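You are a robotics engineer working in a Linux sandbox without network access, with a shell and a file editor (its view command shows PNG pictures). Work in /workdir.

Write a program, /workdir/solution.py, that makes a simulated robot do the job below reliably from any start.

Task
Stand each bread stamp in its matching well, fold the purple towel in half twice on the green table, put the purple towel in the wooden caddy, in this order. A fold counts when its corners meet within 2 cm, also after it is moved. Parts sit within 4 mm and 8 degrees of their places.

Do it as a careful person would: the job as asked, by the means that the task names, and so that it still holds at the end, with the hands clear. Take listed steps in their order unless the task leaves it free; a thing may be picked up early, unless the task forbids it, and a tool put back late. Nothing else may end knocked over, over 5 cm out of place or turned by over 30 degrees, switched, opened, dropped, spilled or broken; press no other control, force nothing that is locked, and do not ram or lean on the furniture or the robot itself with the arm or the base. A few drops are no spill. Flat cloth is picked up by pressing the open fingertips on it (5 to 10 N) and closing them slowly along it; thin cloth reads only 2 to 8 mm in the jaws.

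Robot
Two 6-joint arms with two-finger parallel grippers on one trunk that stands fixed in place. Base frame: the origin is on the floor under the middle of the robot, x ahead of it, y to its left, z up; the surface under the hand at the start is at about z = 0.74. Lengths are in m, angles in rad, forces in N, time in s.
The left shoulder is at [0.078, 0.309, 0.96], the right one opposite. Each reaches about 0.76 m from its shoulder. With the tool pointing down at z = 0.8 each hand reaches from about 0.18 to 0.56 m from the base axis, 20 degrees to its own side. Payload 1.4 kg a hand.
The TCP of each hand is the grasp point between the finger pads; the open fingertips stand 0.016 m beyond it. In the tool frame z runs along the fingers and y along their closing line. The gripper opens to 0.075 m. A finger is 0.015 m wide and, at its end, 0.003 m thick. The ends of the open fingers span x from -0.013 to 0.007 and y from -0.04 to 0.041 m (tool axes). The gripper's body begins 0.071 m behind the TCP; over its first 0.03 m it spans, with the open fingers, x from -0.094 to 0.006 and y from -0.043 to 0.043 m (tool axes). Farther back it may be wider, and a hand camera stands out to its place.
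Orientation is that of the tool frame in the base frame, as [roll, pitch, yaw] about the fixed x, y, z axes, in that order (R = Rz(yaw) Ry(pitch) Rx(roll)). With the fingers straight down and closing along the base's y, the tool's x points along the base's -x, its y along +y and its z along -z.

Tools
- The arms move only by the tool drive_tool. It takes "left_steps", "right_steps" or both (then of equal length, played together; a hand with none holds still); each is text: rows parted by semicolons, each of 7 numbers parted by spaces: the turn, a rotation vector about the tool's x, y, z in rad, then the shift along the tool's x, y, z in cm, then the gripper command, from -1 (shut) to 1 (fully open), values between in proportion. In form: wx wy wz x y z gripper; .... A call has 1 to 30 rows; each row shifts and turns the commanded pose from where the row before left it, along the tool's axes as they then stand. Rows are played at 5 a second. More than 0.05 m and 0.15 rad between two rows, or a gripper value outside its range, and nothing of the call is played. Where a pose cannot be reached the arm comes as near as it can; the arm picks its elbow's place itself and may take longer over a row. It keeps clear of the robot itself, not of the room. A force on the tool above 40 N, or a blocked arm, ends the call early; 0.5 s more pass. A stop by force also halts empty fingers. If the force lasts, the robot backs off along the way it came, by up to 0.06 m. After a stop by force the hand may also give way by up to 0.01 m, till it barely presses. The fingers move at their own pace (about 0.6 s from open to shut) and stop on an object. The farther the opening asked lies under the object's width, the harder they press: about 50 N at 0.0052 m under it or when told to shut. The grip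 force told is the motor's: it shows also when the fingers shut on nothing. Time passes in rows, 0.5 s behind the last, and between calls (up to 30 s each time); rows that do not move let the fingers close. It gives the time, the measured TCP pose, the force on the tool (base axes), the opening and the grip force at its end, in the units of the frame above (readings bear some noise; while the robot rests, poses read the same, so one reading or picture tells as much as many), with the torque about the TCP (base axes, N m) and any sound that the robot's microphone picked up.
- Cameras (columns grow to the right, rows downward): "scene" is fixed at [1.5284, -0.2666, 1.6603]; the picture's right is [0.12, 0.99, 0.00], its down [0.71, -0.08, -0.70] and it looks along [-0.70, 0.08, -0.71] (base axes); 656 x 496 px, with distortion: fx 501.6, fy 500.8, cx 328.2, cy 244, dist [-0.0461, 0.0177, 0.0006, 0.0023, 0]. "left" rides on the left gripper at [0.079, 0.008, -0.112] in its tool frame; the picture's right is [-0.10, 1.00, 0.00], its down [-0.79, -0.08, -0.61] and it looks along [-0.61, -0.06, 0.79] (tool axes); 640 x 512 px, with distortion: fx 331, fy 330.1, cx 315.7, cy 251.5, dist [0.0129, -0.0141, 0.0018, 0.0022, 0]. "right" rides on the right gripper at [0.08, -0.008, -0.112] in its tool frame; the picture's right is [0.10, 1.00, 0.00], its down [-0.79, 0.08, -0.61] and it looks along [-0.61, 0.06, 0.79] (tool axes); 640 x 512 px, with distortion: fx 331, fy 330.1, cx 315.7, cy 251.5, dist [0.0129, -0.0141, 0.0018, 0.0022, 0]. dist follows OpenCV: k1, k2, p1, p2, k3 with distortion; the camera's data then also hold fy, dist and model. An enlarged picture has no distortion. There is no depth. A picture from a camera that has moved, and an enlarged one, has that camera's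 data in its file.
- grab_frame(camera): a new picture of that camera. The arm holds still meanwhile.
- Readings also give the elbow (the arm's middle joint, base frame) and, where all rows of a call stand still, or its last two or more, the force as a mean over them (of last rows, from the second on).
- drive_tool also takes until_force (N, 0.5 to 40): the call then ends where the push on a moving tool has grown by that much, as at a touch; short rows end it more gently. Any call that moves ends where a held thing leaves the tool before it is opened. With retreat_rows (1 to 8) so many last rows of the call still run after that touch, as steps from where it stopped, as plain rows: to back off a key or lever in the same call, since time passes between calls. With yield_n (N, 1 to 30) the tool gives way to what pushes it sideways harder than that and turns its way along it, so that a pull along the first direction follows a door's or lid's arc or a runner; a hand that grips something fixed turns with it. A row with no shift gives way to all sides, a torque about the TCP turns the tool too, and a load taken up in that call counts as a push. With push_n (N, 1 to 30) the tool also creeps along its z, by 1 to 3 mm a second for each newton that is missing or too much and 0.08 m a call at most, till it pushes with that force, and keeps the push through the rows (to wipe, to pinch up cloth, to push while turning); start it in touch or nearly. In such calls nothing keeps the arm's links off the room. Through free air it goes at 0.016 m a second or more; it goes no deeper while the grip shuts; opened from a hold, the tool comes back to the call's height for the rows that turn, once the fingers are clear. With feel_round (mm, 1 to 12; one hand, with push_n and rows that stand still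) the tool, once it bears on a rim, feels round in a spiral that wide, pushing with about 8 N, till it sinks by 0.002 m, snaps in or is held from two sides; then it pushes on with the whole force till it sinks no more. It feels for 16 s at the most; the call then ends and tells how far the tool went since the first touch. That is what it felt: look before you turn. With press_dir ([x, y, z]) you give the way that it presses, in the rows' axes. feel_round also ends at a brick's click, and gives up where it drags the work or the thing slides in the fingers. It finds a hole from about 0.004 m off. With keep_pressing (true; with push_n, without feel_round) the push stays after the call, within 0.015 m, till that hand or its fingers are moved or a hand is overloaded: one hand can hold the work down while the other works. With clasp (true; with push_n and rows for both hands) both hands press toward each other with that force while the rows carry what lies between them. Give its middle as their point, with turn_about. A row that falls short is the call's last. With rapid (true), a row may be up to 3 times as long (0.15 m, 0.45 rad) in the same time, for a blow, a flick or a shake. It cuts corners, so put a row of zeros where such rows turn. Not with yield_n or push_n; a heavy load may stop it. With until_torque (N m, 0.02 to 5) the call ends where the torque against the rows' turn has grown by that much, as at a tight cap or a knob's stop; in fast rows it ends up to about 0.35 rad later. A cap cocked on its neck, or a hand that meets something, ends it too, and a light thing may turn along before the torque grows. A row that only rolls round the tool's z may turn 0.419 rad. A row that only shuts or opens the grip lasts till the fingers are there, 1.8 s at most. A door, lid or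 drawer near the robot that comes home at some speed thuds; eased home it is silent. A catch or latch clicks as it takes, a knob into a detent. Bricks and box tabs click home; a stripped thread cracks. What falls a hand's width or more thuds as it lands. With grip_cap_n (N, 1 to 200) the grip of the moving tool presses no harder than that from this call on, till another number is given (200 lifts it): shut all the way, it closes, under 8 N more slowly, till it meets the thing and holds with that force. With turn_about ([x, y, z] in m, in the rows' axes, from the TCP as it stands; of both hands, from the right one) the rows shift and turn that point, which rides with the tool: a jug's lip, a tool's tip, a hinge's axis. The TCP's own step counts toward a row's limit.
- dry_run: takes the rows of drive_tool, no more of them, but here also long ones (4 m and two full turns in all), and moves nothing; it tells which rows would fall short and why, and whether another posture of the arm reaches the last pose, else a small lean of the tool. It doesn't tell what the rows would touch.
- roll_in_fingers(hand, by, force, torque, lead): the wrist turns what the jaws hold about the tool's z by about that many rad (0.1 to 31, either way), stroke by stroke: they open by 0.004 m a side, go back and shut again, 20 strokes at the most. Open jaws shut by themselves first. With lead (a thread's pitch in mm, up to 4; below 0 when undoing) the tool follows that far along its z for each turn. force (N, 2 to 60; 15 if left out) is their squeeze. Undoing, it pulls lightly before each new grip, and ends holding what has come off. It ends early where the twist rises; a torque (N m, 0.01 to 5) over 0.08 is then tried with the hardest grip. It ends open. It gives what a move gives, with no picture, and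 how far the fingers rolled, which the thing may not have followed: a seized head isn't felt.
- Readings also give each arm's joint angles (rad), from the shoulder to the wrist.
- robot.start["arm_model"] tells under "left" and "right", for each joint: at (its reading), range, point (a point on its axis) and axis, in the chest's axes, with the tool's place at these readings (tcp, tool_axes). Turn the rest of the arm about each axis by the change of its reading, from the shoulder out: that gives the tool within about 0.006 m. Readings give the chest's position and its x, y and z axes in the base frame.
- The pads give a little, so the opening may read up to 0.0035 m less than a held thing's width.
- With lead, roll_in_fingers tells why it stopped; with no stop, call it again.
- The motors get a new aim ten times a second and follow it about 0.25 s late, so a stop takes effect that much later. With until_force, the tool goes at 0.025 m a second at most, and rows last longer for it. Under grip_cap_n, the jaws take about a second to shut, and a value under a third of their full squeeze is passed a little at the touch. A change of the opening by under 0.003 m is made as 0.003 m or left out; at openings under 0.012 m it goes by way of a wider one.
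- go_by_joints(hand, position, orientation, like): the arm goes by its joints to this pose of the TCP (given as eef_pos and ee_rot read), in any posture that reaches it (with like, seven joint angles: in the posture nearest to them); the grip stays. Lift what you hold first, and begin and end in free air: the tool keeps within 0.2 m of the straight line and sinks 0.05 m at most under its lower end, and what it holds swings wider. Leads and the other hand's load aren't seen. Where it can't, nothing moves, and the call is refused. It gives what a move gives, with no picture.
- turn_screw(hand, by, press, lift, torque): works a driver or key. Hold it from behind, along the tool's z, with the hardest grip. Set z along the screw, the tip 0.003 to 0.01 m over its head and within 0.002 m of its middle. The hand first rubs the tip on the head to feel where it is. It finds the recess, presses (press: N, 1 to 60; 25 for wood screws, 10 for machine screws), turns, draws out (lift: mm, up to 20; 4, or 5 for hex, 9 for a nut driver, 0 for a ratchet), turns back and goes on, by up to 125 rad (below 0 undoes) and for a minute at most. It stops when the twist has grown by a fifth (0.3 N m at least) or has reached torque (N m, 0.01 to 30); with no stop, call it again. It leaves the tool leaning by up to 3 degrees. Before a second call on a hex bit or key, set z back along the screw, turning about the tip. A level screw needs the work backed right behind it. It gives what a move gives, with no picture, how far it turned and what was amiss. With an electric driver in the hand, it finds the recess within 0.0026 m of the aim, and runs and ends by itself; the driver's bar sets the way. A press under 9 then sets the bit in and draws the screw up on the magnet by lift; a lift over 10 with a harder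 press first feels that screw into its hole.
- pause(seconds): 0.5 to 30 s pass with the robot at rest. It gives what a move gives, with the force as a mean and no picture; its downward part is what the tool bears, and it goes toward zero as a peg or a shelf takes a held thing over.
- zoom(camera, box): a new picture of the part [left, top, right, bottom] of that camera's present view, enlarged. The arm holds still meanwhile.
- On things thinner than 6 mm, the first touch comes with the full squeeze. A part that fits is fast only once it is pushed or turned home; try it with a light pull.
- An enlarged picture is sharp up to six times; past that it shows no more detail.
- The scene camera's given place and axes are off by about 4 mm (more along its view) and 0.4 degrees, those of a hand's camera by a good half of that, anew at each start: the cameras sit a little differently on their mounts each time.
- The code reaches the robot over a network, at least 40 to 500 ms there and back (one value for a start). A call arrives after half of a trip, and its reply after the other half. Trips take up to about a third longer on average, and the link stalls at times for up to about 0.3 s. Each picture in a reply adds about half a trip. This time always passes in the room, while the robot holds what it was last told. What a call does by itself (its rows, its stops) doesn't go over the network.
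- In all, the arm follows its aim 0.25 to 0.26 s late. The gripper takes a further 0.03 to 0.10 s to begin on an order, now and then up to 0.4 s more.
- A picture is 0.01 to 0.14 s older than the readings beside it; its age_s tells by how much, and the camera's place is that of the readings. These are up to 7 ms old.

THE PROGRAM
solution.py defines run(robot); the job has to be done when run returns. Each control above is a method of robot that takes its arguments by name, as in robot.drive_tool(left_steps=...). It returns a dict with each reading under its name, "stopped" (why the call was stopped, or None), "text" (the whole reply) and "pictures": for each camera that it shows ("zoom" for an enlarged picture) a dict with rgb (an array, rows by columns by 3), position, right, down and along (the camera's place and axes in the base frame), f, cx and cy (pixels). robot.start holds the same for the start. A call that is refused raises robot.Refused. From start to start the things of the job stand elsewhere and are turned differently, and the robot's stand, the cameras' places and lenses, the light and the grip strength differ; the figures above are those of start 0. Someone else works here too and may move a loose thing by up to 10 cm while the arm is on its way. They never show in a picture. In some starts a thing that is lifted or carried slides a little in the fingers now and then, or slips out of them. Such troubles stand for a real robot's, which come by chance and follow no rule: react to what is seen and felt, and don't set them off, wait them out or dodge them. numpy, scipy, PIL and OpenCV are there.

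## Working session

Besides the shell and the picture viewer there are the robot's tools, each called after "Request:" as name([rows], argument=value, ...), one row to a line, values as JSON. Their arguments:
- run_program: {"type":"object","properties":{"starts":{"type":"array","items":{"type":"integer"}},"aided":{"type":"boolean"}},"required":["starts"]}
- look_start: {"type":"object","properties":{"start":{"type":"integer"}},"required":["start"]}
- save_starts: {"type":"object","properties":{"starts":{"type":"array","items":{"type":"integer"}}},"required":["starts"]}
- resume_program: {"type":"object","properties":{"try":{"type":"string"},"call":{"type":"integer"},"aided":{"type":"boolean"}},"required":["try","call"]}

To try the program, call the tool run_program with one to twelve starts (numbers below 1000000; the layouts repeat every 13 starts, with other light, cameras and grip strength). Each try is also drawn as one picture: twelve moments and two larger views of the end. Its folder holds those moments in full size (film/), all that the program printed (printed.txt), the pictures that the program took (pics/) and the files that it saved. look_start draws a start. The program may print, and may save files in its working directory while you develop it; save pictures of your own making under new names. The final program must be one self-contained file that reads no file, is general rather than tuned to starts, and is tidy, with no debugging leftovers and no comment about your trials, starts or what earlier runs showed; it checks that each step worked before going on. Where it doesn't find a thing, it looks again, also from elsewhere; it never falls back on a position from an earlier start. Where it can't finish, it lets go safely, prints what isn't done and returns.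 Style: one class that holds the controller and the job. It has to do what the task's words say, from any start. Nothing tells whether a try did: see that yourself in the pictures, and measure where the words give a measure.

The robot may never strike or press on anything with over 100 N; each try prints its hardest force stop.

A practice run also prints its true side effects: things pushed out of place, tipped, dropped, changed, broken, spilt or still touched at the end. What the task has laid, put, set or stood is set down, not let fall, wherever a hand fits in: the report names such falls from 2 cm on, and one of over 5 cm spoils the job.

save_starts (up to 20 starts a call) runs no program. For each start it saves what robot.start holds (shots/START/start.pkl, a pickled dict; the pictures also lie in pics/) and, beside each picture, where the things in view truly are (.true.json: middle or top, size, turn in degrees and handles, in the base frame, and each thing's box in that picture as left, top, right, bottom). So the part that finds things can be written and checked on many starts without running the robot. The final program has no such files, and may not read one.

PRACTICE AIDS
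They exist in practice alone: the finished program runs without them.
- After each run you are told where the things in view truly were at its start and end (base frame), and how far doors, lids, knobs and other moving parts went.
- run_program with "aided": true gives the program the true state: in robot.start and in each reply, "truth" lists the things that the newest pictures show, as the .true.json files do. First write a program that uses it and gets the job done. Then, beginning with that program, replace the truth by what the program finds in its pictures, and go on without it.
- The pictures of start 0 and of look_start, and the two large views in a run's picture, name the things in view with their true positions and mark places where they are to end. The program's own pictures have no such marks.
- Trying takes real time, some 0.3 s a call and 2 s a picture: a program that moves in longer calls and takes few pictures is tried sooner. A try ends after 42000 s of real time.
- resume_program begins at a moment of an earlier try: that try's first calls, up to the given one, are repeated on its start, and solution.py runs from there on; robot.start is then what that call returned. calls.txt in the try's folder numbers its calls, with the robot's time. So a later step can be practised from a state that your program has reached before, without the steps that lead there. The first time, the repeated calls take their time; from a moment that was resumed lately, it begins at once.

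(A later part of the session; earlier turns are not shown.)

```bash
cd /workdir && cat src/a_head.py
```

```text
"""Stands five bread stamps in their wells, folds a towel twice and lays it in the caddy.

Things are found by fitting their known shapes to the pictures. The caddy also serves as the
target against which the scene camera and the joints of both arms are calibrated.
Lengths are in m and angles in rad, in the base frame unless a comment says otherwise.
"""
from collections import namedtuple
from contextlib import suppress
from itertools import product
from types import SimpleNamespace as Record

import cv2
import numpy as np
from scipy.optimize import least_squares
from scipy.spatial.transform import Rotation
from scipy.stats import theilslopes

X, Y, Z = np.eye(3)
TABLE_Z, TABLE_LENGTH = 0.74, 1.2

LEFT, RIGHT = "left", "right"
SIDE = {LEFT: 1, RIGHT: -1}
JOINT_RANGE = np.array([[-2.58, 3.01], [-1.53, 2.05], [0.04, 3.05], [-1.53, 1.53], [0.04, 3.1], [-2.05, 2.05]])
JOINT_STIFFNESS = np.array([80, 80, 80, 10, 10, 10])  # N m per rad
UPPER_ARM, FOREARM = 0.264, np.array([0.245, 0, 0.06])
WRIST_TO_TCP = np.array([0.044, 0, 0.1663])
FINGERTIP = np.array([-0.003, 0, 0.016])
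FULL_OPENING = 0.075
CHEST_CLEAR = 0.19  # the least x of a wrist in front of the chest
HAND = np.zeros(3), np.eye(3)  # the tool's pose in its own frame
FINGER_SECTIONS = ((0.016, -0.007, 0.003), (0.008, -0.012, 0.005), (0, -0.018, 0.007), (-0.01, -0.027, 0.01), (-0.02, -0.036, 0.013),
                   (-0.03, -0.047, 0.017), (-0.04, -0.06, 0.022), (-0.052, -0.094, 0.026), (-0.068, -0.094, 0.027))  # z, least x, thickness
FINGER_ENDS = np.array([[0.003, 0.04, 0.016], [0.003, -0.04, 0.016]])  # as a hand's camera sees them, in tool axes

# The five stamps and their wells go by their colours, from the largest to the smallest.
RED, YELLOW, WHITE, GREEN, BLUE, WOOD, TABLE, BOARD, GREY, PURPLE, SHADED_WOOD, SHADED_TABLE = range(12)
STAMP_NAMES = ("largest", "large", "medium", "small", "smallest")
HEAD_RADIUS = np.array([0.027, 0.0235, 0.02, 0.017, 0.014])
WELLS = np.array([[x, 0.101, 0.008] for x in (-0.1034, -0.0388, 0.0188, 0.0704, 0.1165)])
COMPARTMENT = 0.138, 0.096  # half the length and the breadth of the towel's place in the caddy
TOWEL_WIDTH, TOWEL_LENGTH, STRIP_LENGTH = 0.317, 0.46, 0.465
HOVER = 0.06  # how far from a stamp the open hand stops to look at it
OVERHANG = 0.0175  # how far a hem may jut past the table's edge and still stay level
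HEM_INSET = 0.055  # how far from its hems the hands take the open towel
MIDDLE_STRIPE = -0.005  # where the towel's middle stripe runs, across from its middle line
PINCHED_STRIPES = np.array([-0.09, -0.038, 0.029, 0.079])  # where the others run, from fingers that have lifted one even ridge

# Each colour as a chain of regressions on g = log(green), r = log(red) - g and b = log(blue) - g:
# mean and spread of g; mean, slope on g and spread of r; mean, slopes on g and r, spread of b.
COLOURS = np.float32([
    [3.48, 0.45, 1.30, -0.25, 0.15, -0.37, 0.08, -0.09, 0.12],
    [4.52, 0.45, 0.42, -0.28, 0.07, -1.43, -0.38, -1.64, 0.19],
    [4.89, 0.33, 0.11, -0.16, 0.05, -0.18, 0.00, -1.04, 0.05],
    [4.24, 0.45, -0.67, -0.19, 0.19, -0.85, 0.05, 0.16, 0.12],
    [3.81, 0.45, -0.37, -0.12, 0.17, 0.34, -0.07, -0.52, 0.08],
    [4.71, 0.40, 0.38, -0.33, 0.07, -0.67, -0.10, -1.12, 0.17],
    [5.05, 0.35, -0.25, 0.20, 0.08, -0.21, 0.15, 0.00, 0.07],
    [5.12, 0.22, 0.15, -0.22, 0.04, -0.37, 0.10, -1.57, 0.05],
    [3.65, 0.42, 0.06, 0.01, 0.07, -0.13, 0.05, -0.06, 0.09],
    [4.55, 0.45, 0.44, -0.35, 0.11, 0.40, -0.10, 0.59, 0.08],
    [3.60, 0.35, 0.36, 0.35, 0.16, -0.68, -0.08, 0.00, 0.10],
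    [3.60, 0.40, -0.21, -0.16, 0.07, -0.30, 0.00, 0.00, 0.05]])


# A stage of a move: the TCP's pose, the jaws' opening, a downward push in N and the least number of
# rows to take for it. What is None stays as it was.
Step = namedtuple("Step", "position axes opening push rows", defaults=[None] * 5)


# What an arm's readings miss: offsets of its joints, a shift of its base, and a turn and a shift of its camera.
JOINTS, BASE, CAMERA_TURN, CAMERA_SHIFT = slice(0, 6), slice(6, 9), slice(9, 12), slice(12, 15)
ERROR_SPREAD = np.r_[0.004, 0.004, 0.004, 0.06, 0.04, 0.05, np.repeat([0.05, 0.003], 3), 0.002, 0.002, 0.003]


class Trouble(Exception):
    """A step did not go as planned."""


# ---------------------------------------------------------------- geometry and kinematics

def turn(vector):
    return cv2.Rodrigues(np.asarray(vector, float))[0]


def turn_between(start, end):
    """The rotation vector, in the axes of start, that leads to end."""
    return Rotation.from_matrix(start.T @ end).as_rotvec()


def unit(vector):
    return vector / np.linalg.norm(vector, axis=-1, keepdims=True)


def heading(vector):
    return np.arctan2(vector[1], vector[0])


def level(angle):
    return np.array([np.cos(angle), np.sin(angle), 0])


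def angle_between(start, end):
    """The turn about z that leads from one direction to another."""
    return heading(turn(-heading(start) * Z) @ end)


def flat(point):
    return np.array([point[0], point[1], TABLE_Z])


def tool_axes(azimuth, tilt, roll=0.0):
    """Fingers down, then tilted to point toward the azimuth, then rolled about themselves."""
    return turn(azimuth * Z) @ turn(-tilt * Y) @ np.diag([-1.0, 1, -1]) @ turn(roll * Z)


def edge_axes(inward, lean, tilt):
    """Jaws closing across an edge; the fingers tilt along it and then lean to point inward."""
    along = np.cross(inward, Z)
    return turn(lean * along) @ tool_axes(heading(along), tilt)


def fingertips(position, axes):
    return position + axes @ FINGERTIP


def tips_at(point, axes, *rest, **named):
    """The step that brings the middle of the fingertips to a point."""
    return Step(point - axes @ FINGERTIP, axes, *rest, **named)


def between(start, end, part):
    position, opening, push = (old + part * (new - old) for old, new in
                               ((start.position, end.position), (start.opening, end.opening), (start.push, end.push)))
    return Step(position, start.axes @ turn(part * turn_between(start.axes, end.axes)), opening, push)


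def shoulder(hand):
    return np.array([0.06, 0.3 * SIDE[hand], 0.96])


def pose_of(hand, q):
    """The position and axes of the TCP at these joint angles."""
    side = SIDE[hand]
    axes = turn(-side * q[0] * Z)
    position = shoulder(hand) + axes @ (0.02 * X)
    for angle, link in ((q[1], UPPER_ARM * Z), (q[2] - np.pi / 2, FOREARM), (q[3], 0.074 * X)):
        axes = axes @ turn(angle * Y)
        position = position + axes @ link
    axes = axes @ turn(side * (q[4] - np.pi / 2) * Z) @ turn(-side * q[5] * X) @ turn(np.pi / 2 * Y)
    return position + axes @ WRIST_TO_TCP, axes


def joints_of(hand, position, axes, offsets=0):
    """The joint angles for one pose or many, and the room they leave to their limits (below 0: out of reach)."""
    x, y, z = np.moveaxis(position - axes @ WRIST_TO_TCP - shoulder(hand), -1, 0)
    (_, jaw_x, tool_x), (_, jaw_y, tool_y), (_, jaw_z, tool_z) = np.moveaxis(axes, (-2, -1), (0, 1))
    azimuth = np.arctan2(y, x)
    tool, jaw = (tool_x + 1j * tool_y) / np.exp(1j * azimuth), (jaw_x + 1j * jaw_y) / np.exp(1j * azimuth)
    lean = np.arcsin(np.clip(tool.imag, -1, 1))
    pitch = (np.arctan2(-tool_z, tool.real) + np.pi / 2) % (2 * np.pi) - np.pi / 2
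    pitched = (jaw.real + 1j * jaw_z) * np.exp(1j * pitch)
    roll = np.arctan2(pitched.imag, jaw.imag * np.cos(lean) - pitched.real * np.sin(lean))
    out, up = np.hypot(x, y) - 0.02 - 0.074 * np.cos(pitch), z + 0.074 * np.sin(pitch)
    span, fore = np.hypot(out, up), np.linalg.norm(FOREARM)
    bend = np.arccos(np.clip((span ** 2 - UPPER_ARM ** 2 - fore ** 2) / (2 * UPPER_ARM * fore), -1, 1))
    lift = np.arctan2(out, up) - np.arctan2(fore * np.sin(bend), UPPER_ARM + fore * np.cos(bend))
    elbow, side = bend + np.arctan2(FOREARM[2], FOREARM[0]), SIDE[hand]
    q = np.stack([-side * azimuth, lift, elbow, pitch - lift - elbow + np.pi / 2, np.pi / 2 + side * lean, -side * roll], -1) - offsets
    return q, np.minimum(10 * (UPPER_ARM + fore - span), np.minimum(q - JOINT_RANGE[:, 0], JOINT_RANGE[:, 1] - q).min(-1))


# ---------------------------------------------------------------- shapes
# A body has axes R and an origin t. It consists of cones (x, y, r0, z0, r1, z1, colour) around
# its z and of boxes (two corners, colour). Colour -1 marks a surface of no definite colour.

def lathe(x, y, profile, colours):
    return [(x, y, *profile[i], *profile[i + 1], colour) for i, colour in enumerate(colours)]


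def caddy_body(axes, origin):
    cones = []
    for kind, ((x, y, floor), r) in enumerate(zip(WELLS, HEAD_RADIUS)):
        ring = [(r + 0.0043, floor), (r + 0.0043, 0.0246), (r + 0.003, 0.0247), (r + 0.0005, floor)]
        cones += lathe(x, y, ring, [kind] * 3)
    x, y, wall, floor, top = 0.1448, 0.14, 0.0065, 0.008, 0.0288
    walls = [(-x, at, x, at + wall) for at in (-y, 0.062, y - wall)] + [(at, -y, at + wall, y) for at in (-x, x - wall)]
    boxes = [(-x, -y, 0, x, y, floor, SHADED_WOOD)]
    boxes += [(x0, y0, top - 1e-5, x1, y1, top, WOOD) for x0, y0, x1, y1 in walls]
    boxes += [(x0, y0, floor, x1, y1, top - 1e-5, SHADED_WOOD) for x0, y0, x1, y1 in walls]
    return Record(R=axes, t=origin, cones=np.array(cones), boxes=np.array(boxes))


def board_body(axes, origin):
    return Record(R=axes, t=origin, cones=np.zeros((0, 7)), boxes=np.array([[-0.16, -0.04, 0, 0.16, 0.04, 0.01, BOARD]]))


def stamp_profile(kind):
    """Radius and height along a stamp, from the ends of its pins to the end of its handle."""
    r = HEAD_RADIUS[kind]
    return np.array([(0, 0), (r - 0.002, 0.0001), (r - 0.002, 0.0099), (r, 0.01), (r, 0.0183), (r, 0.0256), (r, 0.0262),
                     (0.0086, 0.036), (0.0132, 0.0697), (0.0124, 0.0864), (0.0067, 0.092), (0, 0.0921)])


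def stamp_body(kind, axes, origin):
    cones = lathe(0, 0, stamp_profile(kind), [-1, -1, -1, WOOD, kind] + [WOOD] * 6)
    return Record(R=axes, t=origin, cones=np.array(cones), boxes=np.zeros((0, 7)), kind=kind)


def placed(body, points):
    return points @ body.R.T + body.t


def covers(body, points):
    """Whether these points lie over the base of the caddy or over the board."""
    return (abs((points - body.t) @ body.R[:, :2]) < body.boxes[0, 3:5]).all(-1)


def carried(body, start, end):
    """A body as it lies after its holder has moved from one pose to another."""
    spin = end[1] @ start[1].T
    return Record(**{**vars(body), "R": spin @ body.R, "t": end[0] + spin @ (body.t - start[0])})


# ---------------------------------------------------------------- pictures

def make_view(picture):
    """An undistorted picture with its camera (K, R, t) and each pixel's chance of each colour."""
    matrix = np.array([[picture["f"], 0, picture["cx"]], [0, picture.get("fy", picture["f"]), picture["cy"]], [0, 0, 1]])
    rgb = picture["rgb"]
    if picture.get("dist") is not None:
        rgb = cv2.undistort(rgb, matrix, np.array(picture["dist"], float))
    image = cv2.GaussianBlur(rgb.astype(np.float32), (0, 0), 0.7)
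    axes = Rotation.from_matrix(np.stack([picture[name] for name in ("right", "down", "along")], 1)).as_matrix()
    return Record(image=image, chance=colour_chances(image), K=matrix, R=axes, t=np.array(picture["position"], float))


def colour_chances(image):
    """How well each pixel suits each colour, from 0 to 1, after balancing the picture on the table's green."""
    red, green, blue = cv2.split(np.log(image + 6))
    tones = np.array([green, red - green, blue - green])
    table = (tones[0] > 4.3) & (tones[1] < -0.1) & (abs(tones[2] + 0.2) < 0.25)
    if table.mean() > 0.03:
        tones -= 0.7 * (np.median(tones[:, table], axis=1) - COLOURS[TABLE, [0, 2, 5]])[:, None, None]
    chance = []
    for g0, g_spread, r0, r_on_g, r_spread, b0, b_on_g, b_on_r, b_spread in COLOURS:
        g, r, b = tones[0] - g0, tones[1] - r0, tones[2] - b0
        miss = (g / g_spread) ** 2 + ((r - r_on_g * g) / r_spread) ** 2 + ((b - b_on_g * g - b_on_r * r) / b_spread) ** 2
        chance.append((1 + miss / 8) ** -4.5 / (g_spread * r_spread * b_spread) ** 0.7)
    chance = np.array(chance) / sum(chance) * np.clip((image.max(2) - 8) / 20, 0, 1)
    chance[TABLE] += chance[SHADED_TABLE]
    chance[WOOD] += chance[SHADED_WOOD] + 0.3 * (chance[WHITE] + chance[BOARD] + chance[YELLOW])
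    chance[SHADED_WOOD] = np.maximum(chance[WOOD], 0.6 * np.clip((70 - image.max(2)) / 30, 0, 1) * (tones[1] > 0.1))
    return chance


def project(view, points):
    seen = (points - view.t) @ view.R @ view.K.T
    return seen[..., :2] / np.maximum(seen[..., 2:], 1e-3)


def rays(view, pixels):
    return np.concatenate([pixels, np.ones_like(pixels[..., :1])], -1) @ np.linalg.inv(view.K).T @ view.R.T


def on_level(view, pixels, height):
    ray = rays(view, pixels)
    return view.t + ray * (height - view.t[2]) / np.minimum(ray[..., 2:], -1e-6)


def chance_at(view, colour, pixels):
    """The chance of a colour at these pixels; 0 outside the picture."""
    height, width = view.image.shape[:2]
    x, y = np.moveaxis(np.rint(pixels).astype(int), -1, 0)
    return view.chance[colour, y.clip(0, height - 1), x.clip(0, width - 1)] * ((x >= 0) & (x < width) & (y >= 0) & (y < height))


def cast(view, pixels, bodies):
    """Depth, colour and body index (-1: the table) of what these pixels should show."""
    ray = rays(view, pixels)
    depth = (TABLE_Z - view.t[2]) / np.minimum(ray[:, 2], -1e-6)
    colour, owner = np.full(len(ray), TABLE), np.full(len(ray), -1)
    for index, body in enumerate(bodies):
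        eye, way = (view.t - body.t) @ body.R, ray @ body.R + 1e-12
        wx, wy, wz = way.T[:, :, None]
        x, y, r0, z0, r1, z1, colours = body.cones.T
        slope = (r1 - r0) / (z1 - z0)
        dx, dy, radius = eye[0] - x, eye[1] - y, r0 + slope * (eye[2] - z0)
        a, b = wx ** 2 + wy ** 2 - (slope * wz) ** 2, dx * wx + dy * wy - radius * slope * wz
        root = b * b - a * (dx ** 2 + dy ** 2 - radius ** 2)
        hits = (np.array([-1, 1])[:, None, None] * np.sqrt(abs(root)) - b) / a
        part = (eye[2] + hits * wz - z0) / (z1 - z0)
        hits = np.where((root > 0) & (part >= 0) & (part <= 1) & (hits > 0), hits, np.inf).min(0)
        low, high = (body.boxes[:, :3] - eye) / way[:, None], (body.boxes[:, 3:6] - eye) / way[:, None]
        enter, leave = np.minimum(low, high).max(2), np.maximum(low, high).min(2)
        hits = np.hstack([hits, np.where((enter < leave) & (enter > 0), enter, np.inf)])
        nearer = hits.min(1) < depth
        depth[nearer], owner[nearer] = hits.min(1)[nearer], index
        colour[nearer] = np.r_[colours, body.boxes[:, 6]][hits.argmin(1)[nearer]]
    return depth, colour, owner


def outline(view, body):
    """Points on a body's rims, level edges and silhouette, and their tangents, in its own frame."""
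    eye = (view.t - body.t) @ body.R
    gap = 4 * max(np.linalg.norm(eye), 0.15) / view.K[0, 0]
    points, tangents, lines = [], [], []
    for x, y, r0, z0, r1, z1, _ in body.cones:
        middle = np.array([x, y, 0])
        for radius, z in [(r0, z0), (r1, z1)] if z1 < z0 else [(r0, z0)]:
            angles = np.linspace(0, 2 * np.pi, int(2 * np.pi * radius / gap), endpoint=False)
            around = np.c_[np.cos(angles), np.sin(angles), 0 * angles]
            points.append(middle + radius * around + z * Z)
            tangents.append(np.cross(Z, around))
        grazing = (r0 + (r1 - r0) * (eye[2] - z0) / (z1 - z0)) / np.hypot(eye[0] - x, eye[1] - y)
        if abs(grazing) < 1 and abs(z1 - z0) > 0.002:
            for angle in heading(eye - middle) + np.array([1, -1]) * np.arccos(grazing):
                lines.append((middle + r0 * level(angle) + z0 * Z, middle + r1 * level(angle) + z1 * Z))
    for x0, y0, z0, x1, y1, z1, _ in body.boxes:
        for z in (z0, z1) if z1 - z0 > 0.001 else ():
            corners = np.array([[x0, y0, z], [x1, y0, z], [x1, y1, z], [x0, y1, z]])
            lines += zip(corners, np.roll(corners, 1, 0))
    for start, end in lines:
        count = max(1, int(np.linalg.norm(end - start) / gap))
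        points.append(start + (np.arange(count)[:, None] + 0.5) / count * (end - start))
        tangents.append(np.tile(unit(end - start), (count, 1)))
    return np.vstack(points), np.vstack(tangents)


def expected_edges(view, body, others, shading=False):
    """The outline points that should show as a change of colour, or also those with a change of shade only."""
    points, tangents = outline(view, body)
    pixels = project(view, placed(body, points))
    normals = unit((project(view, placed(body, points + 1e-4 * tangents)) - pixels) @ [[0, 1], [-1, 0]] + 1e-12)
    distance = (placed(body, points) - view.t) @ view.R[:, 2]
    keep = (pixels > 4).all(1) & (pixels < np.array(view.image.shape[1::-1]) - 5).all(1) & (distance > 0.02)
    points, pixels, normals, distance = points[keep], pixels[keep], normals[keep], distance[keep]
    probes = np.vstack([pixels + step * normals for step in (-2, -0.15, 0.15, 2)])
    depth, colour, owner = (found.reshape(4, -1) for found in cast(view, probes, [body, *others]))
    unhidden = depth[1:3].min(0) > distance - 0.002 - 0.004 * (depth[1:3].max(0) > distance + 0.004)
    keep = (colour[1] != colour[2]) & (colour[0] == colour[1]) & (colour[2] == colour[3]) & (colour.min(0) >= 0)
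    keep &= unhidden & (owner[1:3] == 0).any(0) & (shading | ~np.isin(colour, (WOOD, SHADED_WOOD)).all(0))
    return Record(view=view, points=points[keep], pixels=pixels[keep], normals=normals[keep],
                  before=colour[1][keep], after=colour[2][keep])


def match_edges(edges, reach):
    """Where, within reach pixels along its normal, each expected edge is seen, and how surely."""
    view, steps = edges.view, np.arange(-reach - 3, reach + 3.01, 0.5)
    line = (edges.pixels[:, None] + steps[:, None] * edges.normals[:, None]).astype(np.float32)
    before, after = chance_at(view, edges.before[:, None], line), chance_at(view, edges.after[:, None], line)
    fit = np.sqrt(np.maximum(before[:, :-12], before[:, 2:-10]) * np.maximum(after[:, 12:], after[:, 10:-2]))
    shade = np.sqrt(cv2.remap(view.image, line, None, cv2.INTER_LINEAR, borderMode=cv2.BORDER_REPLICATE) + 4)
    change = shade[:, 7:-5] - shade[:, 5:-7]
    change = np.linalg.norm(change - 0.6 * change.mean(2, keepdims=True), axis=2)
    steps, rows, around = steps[6:-6], np.arange(len(line)), np.array([[-1], [0], [1]])
    best = (fit * np.sqrt(change) * (1 - 0.3 * (steps / reach) ** 2)).argmax(1).clip(1, len(steps) - 2)
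    for _ in range(2):
        best = (best + change[rows, best + around].argmax(0) - 1).clip(1, len(steps) - 2)
    low, peak, high = change[rows, best + around]
    offset = steps[best] + 0.5 * np.clip(0.5 * (low - high) / np.minimum(low - 2 * peak + high, -1e-6), -0.5, 0.5)
    edges.found = edges.pixels + offset[:, None] * edges.normals
    edges.weight = np.clip((fit[rows, best] - 0.15) / 0.4, 0, 1)
    return edges


def best_shift(view, body, reach, others=()):
    """The shift of the whole outline that suits the colours best, and its score from 0 to 1."""
    edges = expected_edges(view, body, others)
    if not len(edges.points):
        return np.zeros(2), 0.0
    some = slice(None, None, len(edges.points) // 200 + 1)
    steps = np.arange(-reach, reach + 1, 2)
    shifts = np.array(list(product(steps, steps)))[:, None]
    pixels, across = edges.pixels[some] + shifts, 3 * edges.normals[some]
    score = np.sqrt(chance_at(view, edges.before[some], pixels - across) * chance_at(view, edges.after[some], pixels + across)).mean(1)
    return shifts[score.argmax(), 0], score.max()


def align(views, body, put, start, spread, reaches, others=()):
    """Fits the values with which put() places a body or a camera so that the body's edges lie as seen."""
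    values = start = np.array(start, float)
    for reach in reaches:
        put(values)
        edges = [expected_edges(view, body, others, reach < 4) for view in views]
        edges = [match_edges(one, reach) for one in edges if len(one.points) > 3]
        if not edges:
            return Record(values=values, count=0, share=0.0, certainty=np.zeros((len(start), len(start))))
        weight, scale = np.concatenate([one.weight for one in edges]), max(0.5, reach / 4)

        def misses(trial):
            put(trial)
            return np.concatenate([((project(e.view, placed(body, e.points)) - e.found) * e.normals).sum(1) for e in edges])

        def residuals(trial):
            miss = misses(trial)
            return np.r_[weight * np.sign(miss) * scale * np.sqrt(np.log1p((miss / scale) ** 2)), (trial - start) / spread]

        solution = least_squares(residuals, values, x_scale=0.01, max_nfev=15)
        values = solution.x
    good = (weight > 0.5) & (abs(misses(values)) < 1.2)
    return Record(values=values, count=good.sum(), share=good.mean(), certainty=solution.jac.T @ solution.jac)


def align_camera(view, body, reach, spread=(0.1, 0.02), others=()):
    """Moves a view's camera to where it sees the body as the picture does."""
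    axes, origin = view.R, view.t

    def put(values):
        view.R, view.t = axes @ turn(values[:3]), origin + values[3:]

    shift = best_shift(view, body, reach, others)[0] / view.K[0, 0]
    return align([view], body, put, [shift[1], -shift[0], 0, 0, 0, 0], np.repeat(spread, 3), (14, 8, 4, 3, 2), others)


def align_flat(views, body, reaches=(14, 8, 4, 3, 2), others=()):
    """Slides and turns a body on the table to where the views show it."""
    axes, origin = body.R, body.t

    def put(values):
        body.R, body.t = turn(values[2] * Z) @ axes, origin + [values[0], values[1], 0]

    return align(views, body, put, np.zeros(3), np.array([0.05, 0.05, 0.3]), reaches, others)


def find_rectangle(view, colours, half, height, others=()):
    """Turn and place of the rectangle of these colours and half size that is best ringed by the table."""
    grid = np.stack(np.meshgrid(np.arange(0.1, 1.1, 0.01), np.arange(-0.8, 0.9, 0.01), [height], indexing="ij"), -1)[:, :, 0]
    pixels = project(view, grid)
    hidden = cast(view, pixels.reshape(-1, 2), others)[2].reshape(grid.shape[:2]) >= 0
    inside = sum(chance_at(view, one, pixels) for one in colours).clip(0, 1) * ~hidden
    outside = np.maximum(chance_at(view, TABLE, pixels), hidden)
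    cells = np.stack(np.meshgrid(*[np.arange(-26, 27) * 0.01] * 2, indexing="ij"), -1)
    best = []
    for angle in np.radians(np.arange(-90, 90, 4)):
        beyond = (abs(cells @ turn(angle * Z)[:2, :2]) - half).max(-1)
        masks = np.float32([beyond < 0, (beyond > 0.01) & (beyond < 0.03)])
        score = sum(cv2.filter2D(seen, -1, mask / mask.sum(), borderType=cv2.BORDER_CONSTANT) for seen, mask in zip((inside, outside), masks))
        best.append((score.max(), angle, score.argmax()))
    _, angle, index = max(best)
    return turn(angle * Z), np.append(grid.reshape(-1, 3)[index, :2], TABLE_Z)


def fingertip_pixels(views):
    """Where a hand's pictures show the ends of its dark open fingers, or None."""
    light, seen = np.sqrt(np.max([view.image.max(2) for view in views], 0)), []
    for column, row in project(Record(K=views[0].K, R=views[0].mount[0], t=views[0].mount[1]), FINGER_ENDS).astype(int) - 20:
        patch = light[row:row + 40, column:column + 40]
        dark, bright = np.percentile(patch, [10, 55])
        finger = np.clip(2 * (bright - patch) / (bright - dark + 1e-6) - 0.5, 0, 1)
        finger *= cv2.dilate(np.uint8(largest_patch(finger > 0.5)), np.ones((3, 3)))
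        area = finger.sum(1).cumsum()
        if area[0] > 0 or area[-1] < 100 or bright - dark < 2:
            return None
        seen.append([column + np.interp(40, area, (finger @ np.arange(40)).cumsum()) / 40, row + np.interp(40, area, np.arange(40))])
    return np.array(seen)


def largest_patch(mask):
    count, labels, stats, _ = cv2.connectedComponentsWithStats(mask.astype(np.uint8))
    return labels == 1 + stats[1:, cv2.CC_STAT_AREA].argmax() if count > 1 else mask


def table_grid(middle, half, cell, height=0.002):
    """Points in rows along y and columns along x around a point of the table."""
    xs, ys = (at + cell * np.arange(-round(reach / cell), round(reach / cell) + 1) for at, reach in zip(middle, half))
    return np.stack(np.meshgrid(xs, ys, [TABLE_Z + height], indexing="ij"), -1)[:, :, 0]


def from_above(view, grid):
    """The chances of the towel's ground, of its stripes and of the table at the points of a grid."""
    pixels = project(view, grid).astype(np.float32)
    layers = view.chance[PURPLE], view.chance[WHITE] + view.chance[BOARD], view.chance[TABLE]
    return np.stack([cv2.remap(layer.astype(np.float32), pixels, None, cv2.INTER_LINEAR) for layer in layers], -1)


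def near_right_corner(view, point):
    """The corner of the table that is nearest to the robot and on its right."""
    grid = table_grid(point, (0.4, 0.9), 0.002, 0)
    seen = from_above(view, grid)
    top = largest_patch(cv2.morphologyEx(np.uint8(seen[..., 0] + seen[..., 2] > 0.5), cv2.MORPH_CLOSE, np.ones((9, 1))))
    near, right = grid[top.argmax(0)[top.any(0)], 0, 0], grid[0, top.argmax(1)[top.any(1)], 1]
    return flat([np.percentile(near, 30), np.median(right)])


def edge_beside(view, point, inward):
    """Moves a point that is nearly on the table's edge onto it, if a hand's camera above the table shows enough of the edge."""
    along, depth = np.arange(-0.25, 0.25, 0.002), np.arange(-0.025, 0.025, 0.0005)
    seen = from_above(view, flat(point) + along[:, None, None] * np.cross(inward, Z) + depth[:, None] * inward)
    top = seen[..., 2] > 0.5
    clear = top[:, -10:].all(1) & ~top[:, :10].any(1) & (seen[..., 0] < 0.5).all(1)
    return flat(point) + inward * (theilslopes(depth[-top[clear].sum(1)], along[clear])[1] if clear.sum() > 40 else 0)


def towel_points(view, middle, height=0.002, half=(0.35, 0.4), rim=True):
    """The points of a 1 mm grid around a place at which the view shows the towel, with its light rim or only as far as it is purple."""
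    grid = table_grid(middle, half, 0.001, height)
    seen, disc = from_above(view, grid), cv2.getStructuringElement(cv2.MORPH_ELLIPSE, (29, 29))
    purple = cv2.morphologyEx(np.uint8(seen[..., 0] > 0.5), cv2.MORPH_OPEN, np.ones((3, 3))) * (grid[..., 0] > 0.2)
    near = cv2.dilate(purple, disc)
    cloth = near * (seen[..., 0] + seen[..., 1] > 0.5) if rim else cv2.erode(near, disc)
    cloth = cv2.morphologyEx(cv2.morphologyEx(cloth, cv2.MORPH_CLOSE, np.ones((5, 5))), cv2.MORPH_OPEN, np.ones((3, 3)))
    return grid[largest_patch(cloth > 0)]


def corner_of(points, way):
    """The corner of a patch of points that lies farthest along a diagonal way."""
    if not len(points):
        raise Trouble("a corner is not seen where it should be")
    reach = points @ unit(way)
    return flat(points[reach > reach.max() - 0.003].mean(0) + 0.003 * unit(way))


def border_of(points, through, way, half=0.015):
    """Where a patch of points ends along a way, going by a band around the line through a point."""
    along, beside = (points - through) @ way, (points - through) @ np.cross(Z, way)
    lanes = [along[abs(beside - at) < 0.001] for at in np.arange(-half, half, 0.002)]
    ends = [lane.max() for lane in lanes if len(lane)]
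    if len(ends) < len(lanes) / 2:
        raise Trouble("an edge is not seen where it should be")
    return flat(through + np.median(ends) * way)


def rectangle_of(points, way):
    """The rectangle around a patch of points, along its main axes; its length is taken along the one that is nearest to a way."""
    main = heading(np.linalg.eigh(np.cov(points[:, :2].T))[1][:, 1])
    along = max((level(main + side * np.pi / 2) for side in range(4)), key=lambda side: side @ way)
    axes = np.array([along, np.cross(along, Z)])
    low, high = np.percentile(points @ axes.T, [1, 99], axis=0)
    length, breadth = (high - low) / 0.98
    return Record(middle=flat((low + high) / 2 @ axes), along=along, across=axes[1], length=length, breadth=breadth)


def stripes_beside(view, point, across):
    """How far across from a point the towel's light stripes run."""
    steps, band = np.arange(-0.13, 0.13, 0.0005), np.arange(-0.01, 0.01, 0.001)
    light = from_above(view, flat(point) + 0.001 * Z + band[:, None, None] * np.cross(Z, across) + steps[:, None] * across)[..., 1].mean(0)
    runs = np.split(steps, np.flatnonzero(np.diff(light > 0.35)) + 1)[int(light[0] <= 0.35)::2]
    return np.array([run.mean() for run in runs if len(run) > 6])
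```

```bash
cd /workdir && cat src/a_stamps.py src/a_clear.py src/b_job.py
```

```text
# ---------------------------------------------------------------- finding the stamps

def axes_along(way):
    """The least turn that takes z to this direction."""
    normal = np.cross(Z, way)
    return turn(normal / (np.linalg.norm(normal) + 1e-12) * np.arccos(np.clip(way[2], -1, 1)))


def lowest_point(kind, ways):
    """How far above its origin a stamp ends downward, for these directions from its head to its handle."""
    radius, along = stamp_profile(kind).T
    return (along * ways[..., 2:] - radius * np.hypot(ways[..., :1], ways[..., 1:2])).min(-1)


def resting_way(kind, angle):
    """The direction from head to handle of a stamp that lies flat."""
    return unit(level(angle) - (HEAD_RADIUS[kind] - 0.0124) / 0.06 * Z)


def stamp_likeness(views, kind, origins, ways):
    """How well the views' colours suit a stamp at each of these origins and directions."""
    r, total = HEAD_RADIUS[kind], 0
    band = np.array([[0.022, r * np.sin(angle), r * np.cos(angle)] for angle in np.linspace(-1, 1, 5)])
    wood = np.array([[0.031, 0, 0.6 * r], [0.045, 0, 0], [0.06, 0, 0], [0.075, 0.008, 0], [0.075, -0.008, 0], [0.087, 0, 0]])
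    beside = np.array([[0.055, 0.017, 0], [0.055, -0.017, 0], [0.08, 0.018, 0], [0.08, -0.018, 0], [0.102, 0, 0],
                       [0.02, r + 0.005, 0], [0.02, -r - 0.005, 0]])
    for view in views:
        side = unit(np.cross(ways, view.t - origins))
        frames = np.stack([ways, side, np.cross(side, ways)], 1)
        banded, wooden, clear = (project(view, origins[:, None] + points @ frames) for points in (band, wood, beside))
        banded = (chance_at(view, kind, banded).mean(1) - 0.5 * chance_at(view, kind, np.hstack([wooden[:, 1:], clear])).mean(1)).clip(0)
        wooden = (chance_at(view, WOOD, wooden) + 0.5 * chance_at(view, YELLOW, wooden) - 0.3 * chance_at(view, BOARD, wooden)).clip(0, 1)
        total += (0.1 + banded) * wooden.mean(1) ** 2 * (1.3 - chance_at(view, WOOD, clear).mean(1))
    return total


def stamp_guesses(views, kind, others, allowed):
    """Likely poses of a stamp: its band is put on streaks of its colour, and its handle every way that it can rest."""
    ways = [Z] + [resting_way(kind, angle) for angle in np.arange(0, 6.2, 0.2)]
    ways = np.array(ways + [turn(tilt * level(angle)) @ Z for tilt in (0.35, 1.3, 1.9) for angle in np.arange(0, 6.2, 0.4 / np.sin(tilt))])
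    origins, guesses = [], []
    for view in views:
        streak = (cv2.blur(view.chance[kind], (3, 3)) - cv2.blur(view.chance[kind], (17, 17)))[::2, ::2]
        pixels = 2.0 * np.argwhere(streak > 0.12)[np.argsort(-streak[streak > 0.12]), ::-1]
        pixels = pixels[allowed(on_level(view, pixels, TABLE_Z + 0.025))]
        _, colour, owner = cast(view, pixels, others)
        pixels = pixels[(colour != kind) & ~np.isin(owner, [i for i, body in enumerate(others) if not len(body.boxes)])][:300]
        sight = unit(rays(view, pixels))[:, None]
        front = 0.022 * ways + HEAD_RADIUS[kind] * unit(np.cross(ways, np.cross(ways, sight)))
        for floor in TABLE_Z + np.array([0, 0.01]):
            depth = (floor - lowest_point(kind, ways) + front[..., 2] - view.t[2]) / sight[..., 2]
            origins.append((view.t + depth[..., None] * sight - front).reshape(-1, 3))
    origins = np.vstack(origins)
    ways = np.tile(ways, (len(origins) // len(ways), 1))
    scores = stamp_likeness(views, kind, origins, ways) * allowed(origins + 0.06 * ways) * np.where(ways[:, 2] == 1, 1.2, 1)
    while len(guesses) < 6 and scores.max(initial=0) > 0.3 * max([score for score, _ in guesses], default=0.05):
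        origin, way = origins[scores.argmax()], ways[scores.argmax()]
        guesses.append((scores.max(), stamp_body(kind, axes_along(way), origin)))
        scores *= (np.linalg.norm(origins - origin, axis=1) > 0.012) | (ways @ way < 0.95)
    return [stamp for _, stamp in guesses]


def align_stamp(views, stamp, others, reaches, shift=0.004, spin=0.1):
    """Moves a stamp to where the views show it, as far as is likely for these spreads of its shift and its turn."""
    axes, middle = stamp.R, placed(stamp, 0.05 * Z)

    def put(values):
        stamp.R = turn(values[3:]) @ axes
        stamp.t = middle + values[:3] - 0.05 * stamp.R[:, 2]

    return align(views, stamp, put, np.zeros(6), np.r_[shift * np.ones(3), spin * np.ones(3)], reaches, others)


def let_rest(views, stamp, others):
    """Makes a stamp that nearly stands or lies flat do so exactly, on what is under it."""
    middle, way = placed(stamp, 0.05 * Z), stamp.R[:, 2]
    floor = TABLE_Z + max([body.boxes[0, 5] for body in others if len(body.boxes) and covers(body, stamp.t + 0.02 * way)], default=0)
    for wanted in (Z, resting_way(stamp.kind, heading(way))):
        if wanted @ way > 0.993 and abs(stamp.t[2] + lowest_point(stamp.kind, way) - floor) < 0.007:
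            stamp.R, stamp.t = axes_along(wanted), flat(middle - 0.05 * wanted) + (floor - TABLE_Z - lowest_point(stamp.kind, wanted)) * Z
            align_stamp(views, stamp, others, (5, 2), [0.005, 0.005, 1e-6], [1e-5, 1e-5, 0.1])


def score_stamp(views, stamp, others, reaches):
    """Fits a stamp to the views; returns how well its outline and its colours then suit them."""
    share = align_stamp(views, stamp, others, reaches).share
    return share * stamp_likeness(views, stamp.kind, stamp.t[None], stamp.R[None, :, 2])[0]


def find_stamp(views, kind, others, allowed):
    """The stamp of this kind that suits the views best, with its score."""
    guesses = stamp_guesses(views, kind, others, allowed)
    for stamp in guesses:
        stamp.score = score_stamp(views, stamp, others, (6, 4, 2))
    return max(guesses, key=lambda stamp: stamp.score, default=Record(score=0))


# ---------------------------------------------------------------- keeping clear

def hand_points(opening):
    """Points on the fingers, the gripper's body and the camera, in the tool's frame."""
    points = []
    for z, back, thickness in FINGER_SECTIONS:
        for x, y in product(np.linspace(back, 0.008, int((0.008 - back) / 0.013) + 2), opening / 2 + np.array([0, thickness])):
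            points += [(x, y, z), (x, -y, z)]
    points += product(np.linspace(-0.094, 0.006, 8), np.linspace(-0.043, 0.043, 6), [-0.071])
    points += product((-0.094, 0.006), np.linspace(-0.043, 0.043, 6), [-0.087])
    points += product(np.linspace(-0.015, 0.07, 8), (-0.008, 0.008), [-0.117])
    points += [(x, y, z) for x, z in ((0.073, -0.12), (0.092, -0.107), (0.103, -0.124)) for y in (-0.02, -0.007, 0.007, 0.02)]
    return np.array(points)


def stamp_points(stamp):
    """Points on a stamp's surface."""
    rings = [[radius * level(angle) + along * Z for angle in np.arange(12) * np.pi / 6] for radius, along in stamp_profile(stamp.kind)]
    return placed(stamp, np.vstack([rings[i] for i in (1, 3, 6, 8, 10)]))


def gaps(points, bodies):
    """Roughly how far points stay from the table and from these bodies, up to 2 cm."""
    gap = np.minimum(points[..., 2] - TABLE_Z, 0.02)
    for body in bodies:
        near = points[..., 2] < body.t[2] + (0.05 if len(body.boxes) else 0.115)
        local = (points[near] - body.t) @ body.R
        if len(body.boxes):
            found = np.maximum(body.boxes[:, :3] - local[:, None], local[:, None] - body.boxes[:, 3:6]).max(2).min(1)
        else:
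            radius, along = stamp_profile(body.kind)[1:-1].T
            found = np.maximum(np.hypot(*local.T[:2]) - np.interp(local[:, 2], along, radius), abs(local[:, 2] - 0.046) - 0.046)
        gap[near] = np.minimum(gap[near], found)
    return gap


def hand_gaps(positions, axes, opening, bodies):
    """How far the hand stays from everything at each pose; its fingertips may come down to what a thing lies on."""
    points = hand_points(opening)
    return gaps(positions[:, None] + points @ axes.transpose(0, 2, 1) + 0.01 * (points[:, 2:] > -0.015) * Z, bodies).min(1)


def backing(axes):
    """The way along which the open fingers leave a stamp, and come to it."""
    return unit(Z - axes[..., 2])

# ---------------------------------------------------------------- the controller and the job

class Job:
    def __init__(self, robot):
        self.robot, self.reading = robot, robot.start
        self.error = {hand: np.zeros(15) for hand in SIDE}
        self.aim = {hand: self.read_pose(hand) for hand in SIDE}
        self.goal = {hand: Step(*self.aim[hand], FULL_OPENING, 0.0) for hand in SIDE}
        self.trim = {hand: np.zeros(6) for hand in SIDE}
        self.scene_fix = np.eye(3), np.zeros(3)
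        self.overview = self.caddy = self.board = self.table_corner = self.held = self.packet = None
        self.stamps = {}
        self.failed_grasps = {kind: [] for kind in range(len(WELLS))}

    # ---- moving

    def read_pose(self, hand):
        return np.array(self.reading[hand + "_eef_pos"]), Rotation.from_euler("xyz", self.reading[hand + "_ee_rot"]).as_matrix()

    def width(self, hand):
        return self.reading[hand + "_width"]

    def true_pose(self, hand, q):
        """Where the tool truly is when the joints read these angles."""
        position, axes = pose_of(hand, q + self.error[hand][JOINTS])
        return position + self.error[hand][BASE], axes

    def joints(self, hand, position, axes):
        """What the joints read when the tool truly is at this pose."""
        return joints_of(hand, position - self.error[hand][BASE], axes, self.error[hand][JOINTS])[0]

    def pose(self, hand):
        """Where the tool truly is."""
        return self.true_pose(hand, joints_of(hand, *self.read_pose(hand))[0])

    def room(self, hand, position, axes):
        """The room to the limits of reach at a true pose; below 0 the pose can't be reached."""
        return joints_of(hand, position - self.error[hand][BASE], axes, self.error[hand][JOINTS])[1]

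    def drive(self, plans, pace=0.045, **options):
        """Leads one hand or both through lists of steps; returns why the robot stopped, or None."""
        rows = {hand: [self.goal[hand]] for hand in plans}
        for stage in zip(*plans.values()):
            count = 1
            for hand, wish in zip(plans, stage):
                start = rows[hand][-1]
                end = start._replace(**{name: value for name, value in wish._asdict().items() if value is not None})
                rows[hand].append(end)
                count = max(count, wish.rows or 1, np.linalg.norm(end.position - start.position) / pace + abs(end.push - start.push) / 4,
                            np.linalg.norm(turn_between(start.axes, end.axes)) / 0.135 + abs(end.push - start.push) / 7)
            for row in rows.values():
                row[-1:] = [between(*row[-2:], part) for part in np.linspace(0, 1, int(np.ceil(count)) + 1)[1:]]
        for hand, row in rows.items():
            if min(self.room(hand, step.position, step.axes) for step in row[1:]) < -0.02:
                raise Trouble(f"the {hand} hand can't reach that far")
        for first in range(1, len(row), 30):
            steps = {hand + "_steps": ";".join(self.row_to(hand, step) for step in row[first:first + 30]) for hand, row in rows.items()}
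            self.reading = self.robot.drive_tool(**steps, **options)
            stop = self.reading["stopped"] or ("out of reach" if "out of reach" in self.reading["text"] else None)
            if stop:
                for hand in plans:
                    self.take_over(hand)
                return stop
        return None

    def lead(self, plans, pace=0.045):
        """Drives through steps that nothing should stop."""
        stop = self.drive(plans, pace)
        if stop:
            raise Trouble(f"a hand was stopped: {stop}")

    def row_to(self, hand, step):
        """The row that leads on to a step. To push down, the soft joints are aimed as far past it as they will yield."""
        q = self.joints(hand, step.position, step.axes) + self.trim[hand]
        if step.push:
            heights = np.array([fingertips(*self.true_pose(hand, q + 1e-4 * one))[2] for one in np.eye(7, 6)])
            q = q - step.push * (heights[:6] - heights[6]) / 1e-4 / JOINT_STIFFNESS
        (position, axes), (old_position, old_axes) = pose_of(hand, q), self.aim[hand]
        self.aim[hand], self.goal[hand] = (position, axes), step
        row = *turn_between(old_axes, axes), *(100 * (position - old_position) @ old_axes), 2 * step.opening / FULL_OPENING - 1
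        return " ".join(f"{value:.5f}" for value in row)

    def take_over(self, hand):
        """Goes on from where the tool is, as the robot does after a stop."""
        self.aim[hand], self.trim[hand] = self.read_pose(hand), np.zeros(6)
        self.goal[hand] = Step(*self.pose(hand), self.goal[hand].opening, 0.0)

    def sweep(self, hand, start, end, count=None):
        """Steps that lead from one step to another by even turns of the joints."""
        first, last = self.joints(hand, *start[:2]), self.joints(hand, *end[:2])
        count = count or int(abs(last - first).max() / 0.25) + 1
        return [Step(*self.true_pose(hand, q), end.opening, end.push) for q in np.linspace(first, last, count + 1)[1:]]

    def swing(self, targets):
        """Sweeps of equal length that lead each hand to its target."""
        count = max(len(self.sweep(hand, self.goal[hand], target)) for hand, target in targets.items())
        return {hand: self.sweep(hand, self.goal[hand], target, count) for hand, target in targets.items()}

    def rest_pose(self, hand):
        position = np.array([0.24, 0.42 * SIDE[hand], 1.06])
        return position, tool_axes(heading(position - shoulder(hand)), 0.3)

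    def park(self, *hands):
        self.drive(self.swing({hand: Step(*self.rest_pose(hand), FULL_OPENING) for hand in hands}))

    # ---- looking

    def scene_view(self, point=None, width=None):
        """A picture from the scene camera: all of it, or enlarged to a level disc of this width around a point."""
        if point is None:
            picture = self.robot.grab_frame(camera="scene")["pictures"]["scene"]
        else:
            size = np.array(self.overview.image.shape[1::-1])
            rim = project(self.overview, point + width / 2 * np.array([level(angle) for angle in np.arange(16) * np.pi / 8]))
            half = min(1, (np.ptp(rim, axis=0) / size).max()) * size / 2
            middle = np.clip((rim.min(0) + rim.max(0)) / 2, half, size - half)
            picture = self.robot.zoom(camera="scene", box=[int(value) for value in (*(middle - half), *(middle + half))])["pictures"]["zoom"]
        view = make_view(picture)
        view.R, view.t = self.scene_fix[0] @ view.R, view.t + self.scene_fix[1]
        if point is None:
            self.overview = view
        return view

    def hand_view(self, hand):
        view = make_view(self.robot.grab_frame(camera=hand)["pictures"][hand])
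        position, axes = self.read_pose(hand)
        view.hand, view.joints = hand, joints_of(hand, position, axes)[0]
        view.mount = axes.T @ view.R, (view.t - position) @ axes
        view.R, view.t = self.hand_camera(view)
        return view

    def mounted(self, view):
        """The true axes and place, in the tool's frame, of the camera that took a hand's picture."""
        (axes, origin), error = view.mount, self.error[view.hand]
        return axes @ turn(error[CAMERA_TURN]), origin + axes @ error[CAMERA_SHIFT]

    def hand_camera(self, view):
        (position, axes), (mount_axes, mount_origin) = self.true_pose(view.hand, view.joints), self.mounted(view)
        return axes @ mount_axes, position + axes @ mount_origin

    def look_at(self, hand, point, distance, tilt=0.0, roll=0.0, swerve=0.0):
        """A hand's picture that has the point in the part that the fingers leave free."""
        for swerve, tilt, distance in product(swerve * np.linspace(1, 0, 6), np.arange(tilt, 1.2, 0.1), distance + np.arange(3) * 0.05):
            axes = tool_axes(heading(point - shoulder(hand)) + swerve, tilt, roll)
            position = point - axes @ (distance * np.array([-0.34, 0, 0.94]) + [0.079, 0, -0.112])
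            if position[2] > TABLE_Z + 0.15 and self.room(hand, position, axes) > 0.08:
                self.drive({hand: self.swing({hand: Step(position, axes, FULL_OPENING)})[hand] + [Step(rows=1)]})
                return self.hand_view(hand)
        raise Trouble(f"the {hand} hand has no view of {point.round(2)}")

    # ---- calibration

    def find_caddy(self):
        """Finds the caddy with the scene camera; returns the enlarged view of it."""
        axes, origin = find_rectangle(self.scene_view(), (WOOD, WHITE), (0.145, 0.14), TABLE_Z + 0.015)
        view, fits = self.scene_view(origin, 0.62), []
        for quarter in range(4):
            caddy = caddy_body(axes @ turn(quarter * np.pi / 2 * Z), origin)
            caddy.t = on_level(view, project(view, origin) + best_shift(view, caddy, 24)[0], TABLE_Z)
            align_flat([view], caddy, (14, 8, 4))
            fits.append((best_shift(view, caddy, 0)[1], caddy))
        score, self.caddy = max(fits, key=lambda fit: fit[0])
        if score < 0.45:
            raise Trouble("the caddy was not found")
        align_flat([view], self.caddy, (3, 2))
        return view

    def calibrate(self):
        """Finds the errors of both arms and of the scene camera, and the caddy's place, from views of the caddy."""
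        self.park(*SIDE)
        scene, sightings, finger_ends = self.find_caddy(), [], []
        for hand in (RIGHT, LEFT):
            views = [self.hand_view(hand)]
            for distance, tilt, roll in ((0.36, 0.0, 0.0), (0.3, 0.5, 0.8), (0.32, 0.4, -0.8)):
                views.append(self.look_at(hand, placed(self.caddy, 0.03 * Y), distance, tilt, roll))
                fit = align_camera(views[-1], self.caddy, 50)
                if fit.share > 0.5 and fit.count > 250:
                    spread = np.linalg.inv(fit.certainty) + np.diag(np.repeat([0.002, 0.0006], 3) ** 2)
                    sightings.append((views[-1], np.linalg.cholesky(np.linalg.inv(spread)).T))
                    self.fit_errors(sightings, finger_ends)
            pixels = fingertip_pixels(views)
            finger_ends += [(views[0], pixels)] * (pixels is not None)
            self.park(hand)
        if min(sum(view.hand == hand for view, _ in sightings) for hand in SIDE) < 2:
            raise Trouble("the hands' cameras don't see the caddy well")
        axes, origin = scene.R, scene.t
        shift, spin = self.fit_errors(sightings, finger_ends)
        self.caddy.R, self.caddy.t = spin @ self.caddy.R, self.caddy.t + shift
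        align_camera(scene, self.caddy, 50, (0.01, 0.012))
        self.scene_fix = scene.R @ axes.T @ self.scene_fix[0], scene.t - origin + self.scene_fix[1]
        self.table_corner = near_right_corner(self.scene_view(), self.caddy.t)

    def fit_errors(self, sightings, finger_ends):
        """Fits the arms' errors to where the hands' cameras saw the caddy and their own fingers.

        Returns the shift and the turn of the caddy that go with them.
        """
        def residuals(values):
            self.error = {LEFT: values[:15], RIGHT: values[15:30]}
            shift, spin = np.array([*values[30:32], 0]), turn(values[32] * Z)
            misses = [values / np.r_[ERROR_SPREAD, ERROR_SPREAD, 0.015, 0.015, 0.006]]
            for hand in SIDE:  # pointing down ahead of its shoulder, a hand is within millimetres of where it reads
                ahead = shoulder(hand) + [0.34, 0, -0.11]
                misses.append((self.true_pose(hand, joints_of(hand, ahead, tool_axes(0, 0))[0])[0] - ahead) / 0.004)
            for view, weight in sightings:
                axes, origin = self.hand_camera(view)
                misses.append(weight @ np.r_[turn_between(spin @ view.R, axes), origin - spin @ (view.t - self.caddy.t) - self.caddy.t - shift])
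            for view, pixels in finger_ends:
                axes, origin = self.mounted(view)
                misses.append((project(Record(K=view.K, R=axes, t=origin), FINGER_ENDS) - pixels).ravel() / 0.5)
            return np.concatenate(misses)

        solution = least_squares(residuals, np.zeros(33), x_scale=0.01, loss="soft_l1", f_scale=2)
        self.fit_log = solution
        residuals(solution.x)
        for hand in SIDE:
            self.goal[hand] = Step(*self.true_pose(hand, joints_of(hand, *self.aim[hand])[0]), *self.goal[hand][2:])
        return np.array([*solution.x[30:32], 0]), turn(solution.x[32] * Z)
```

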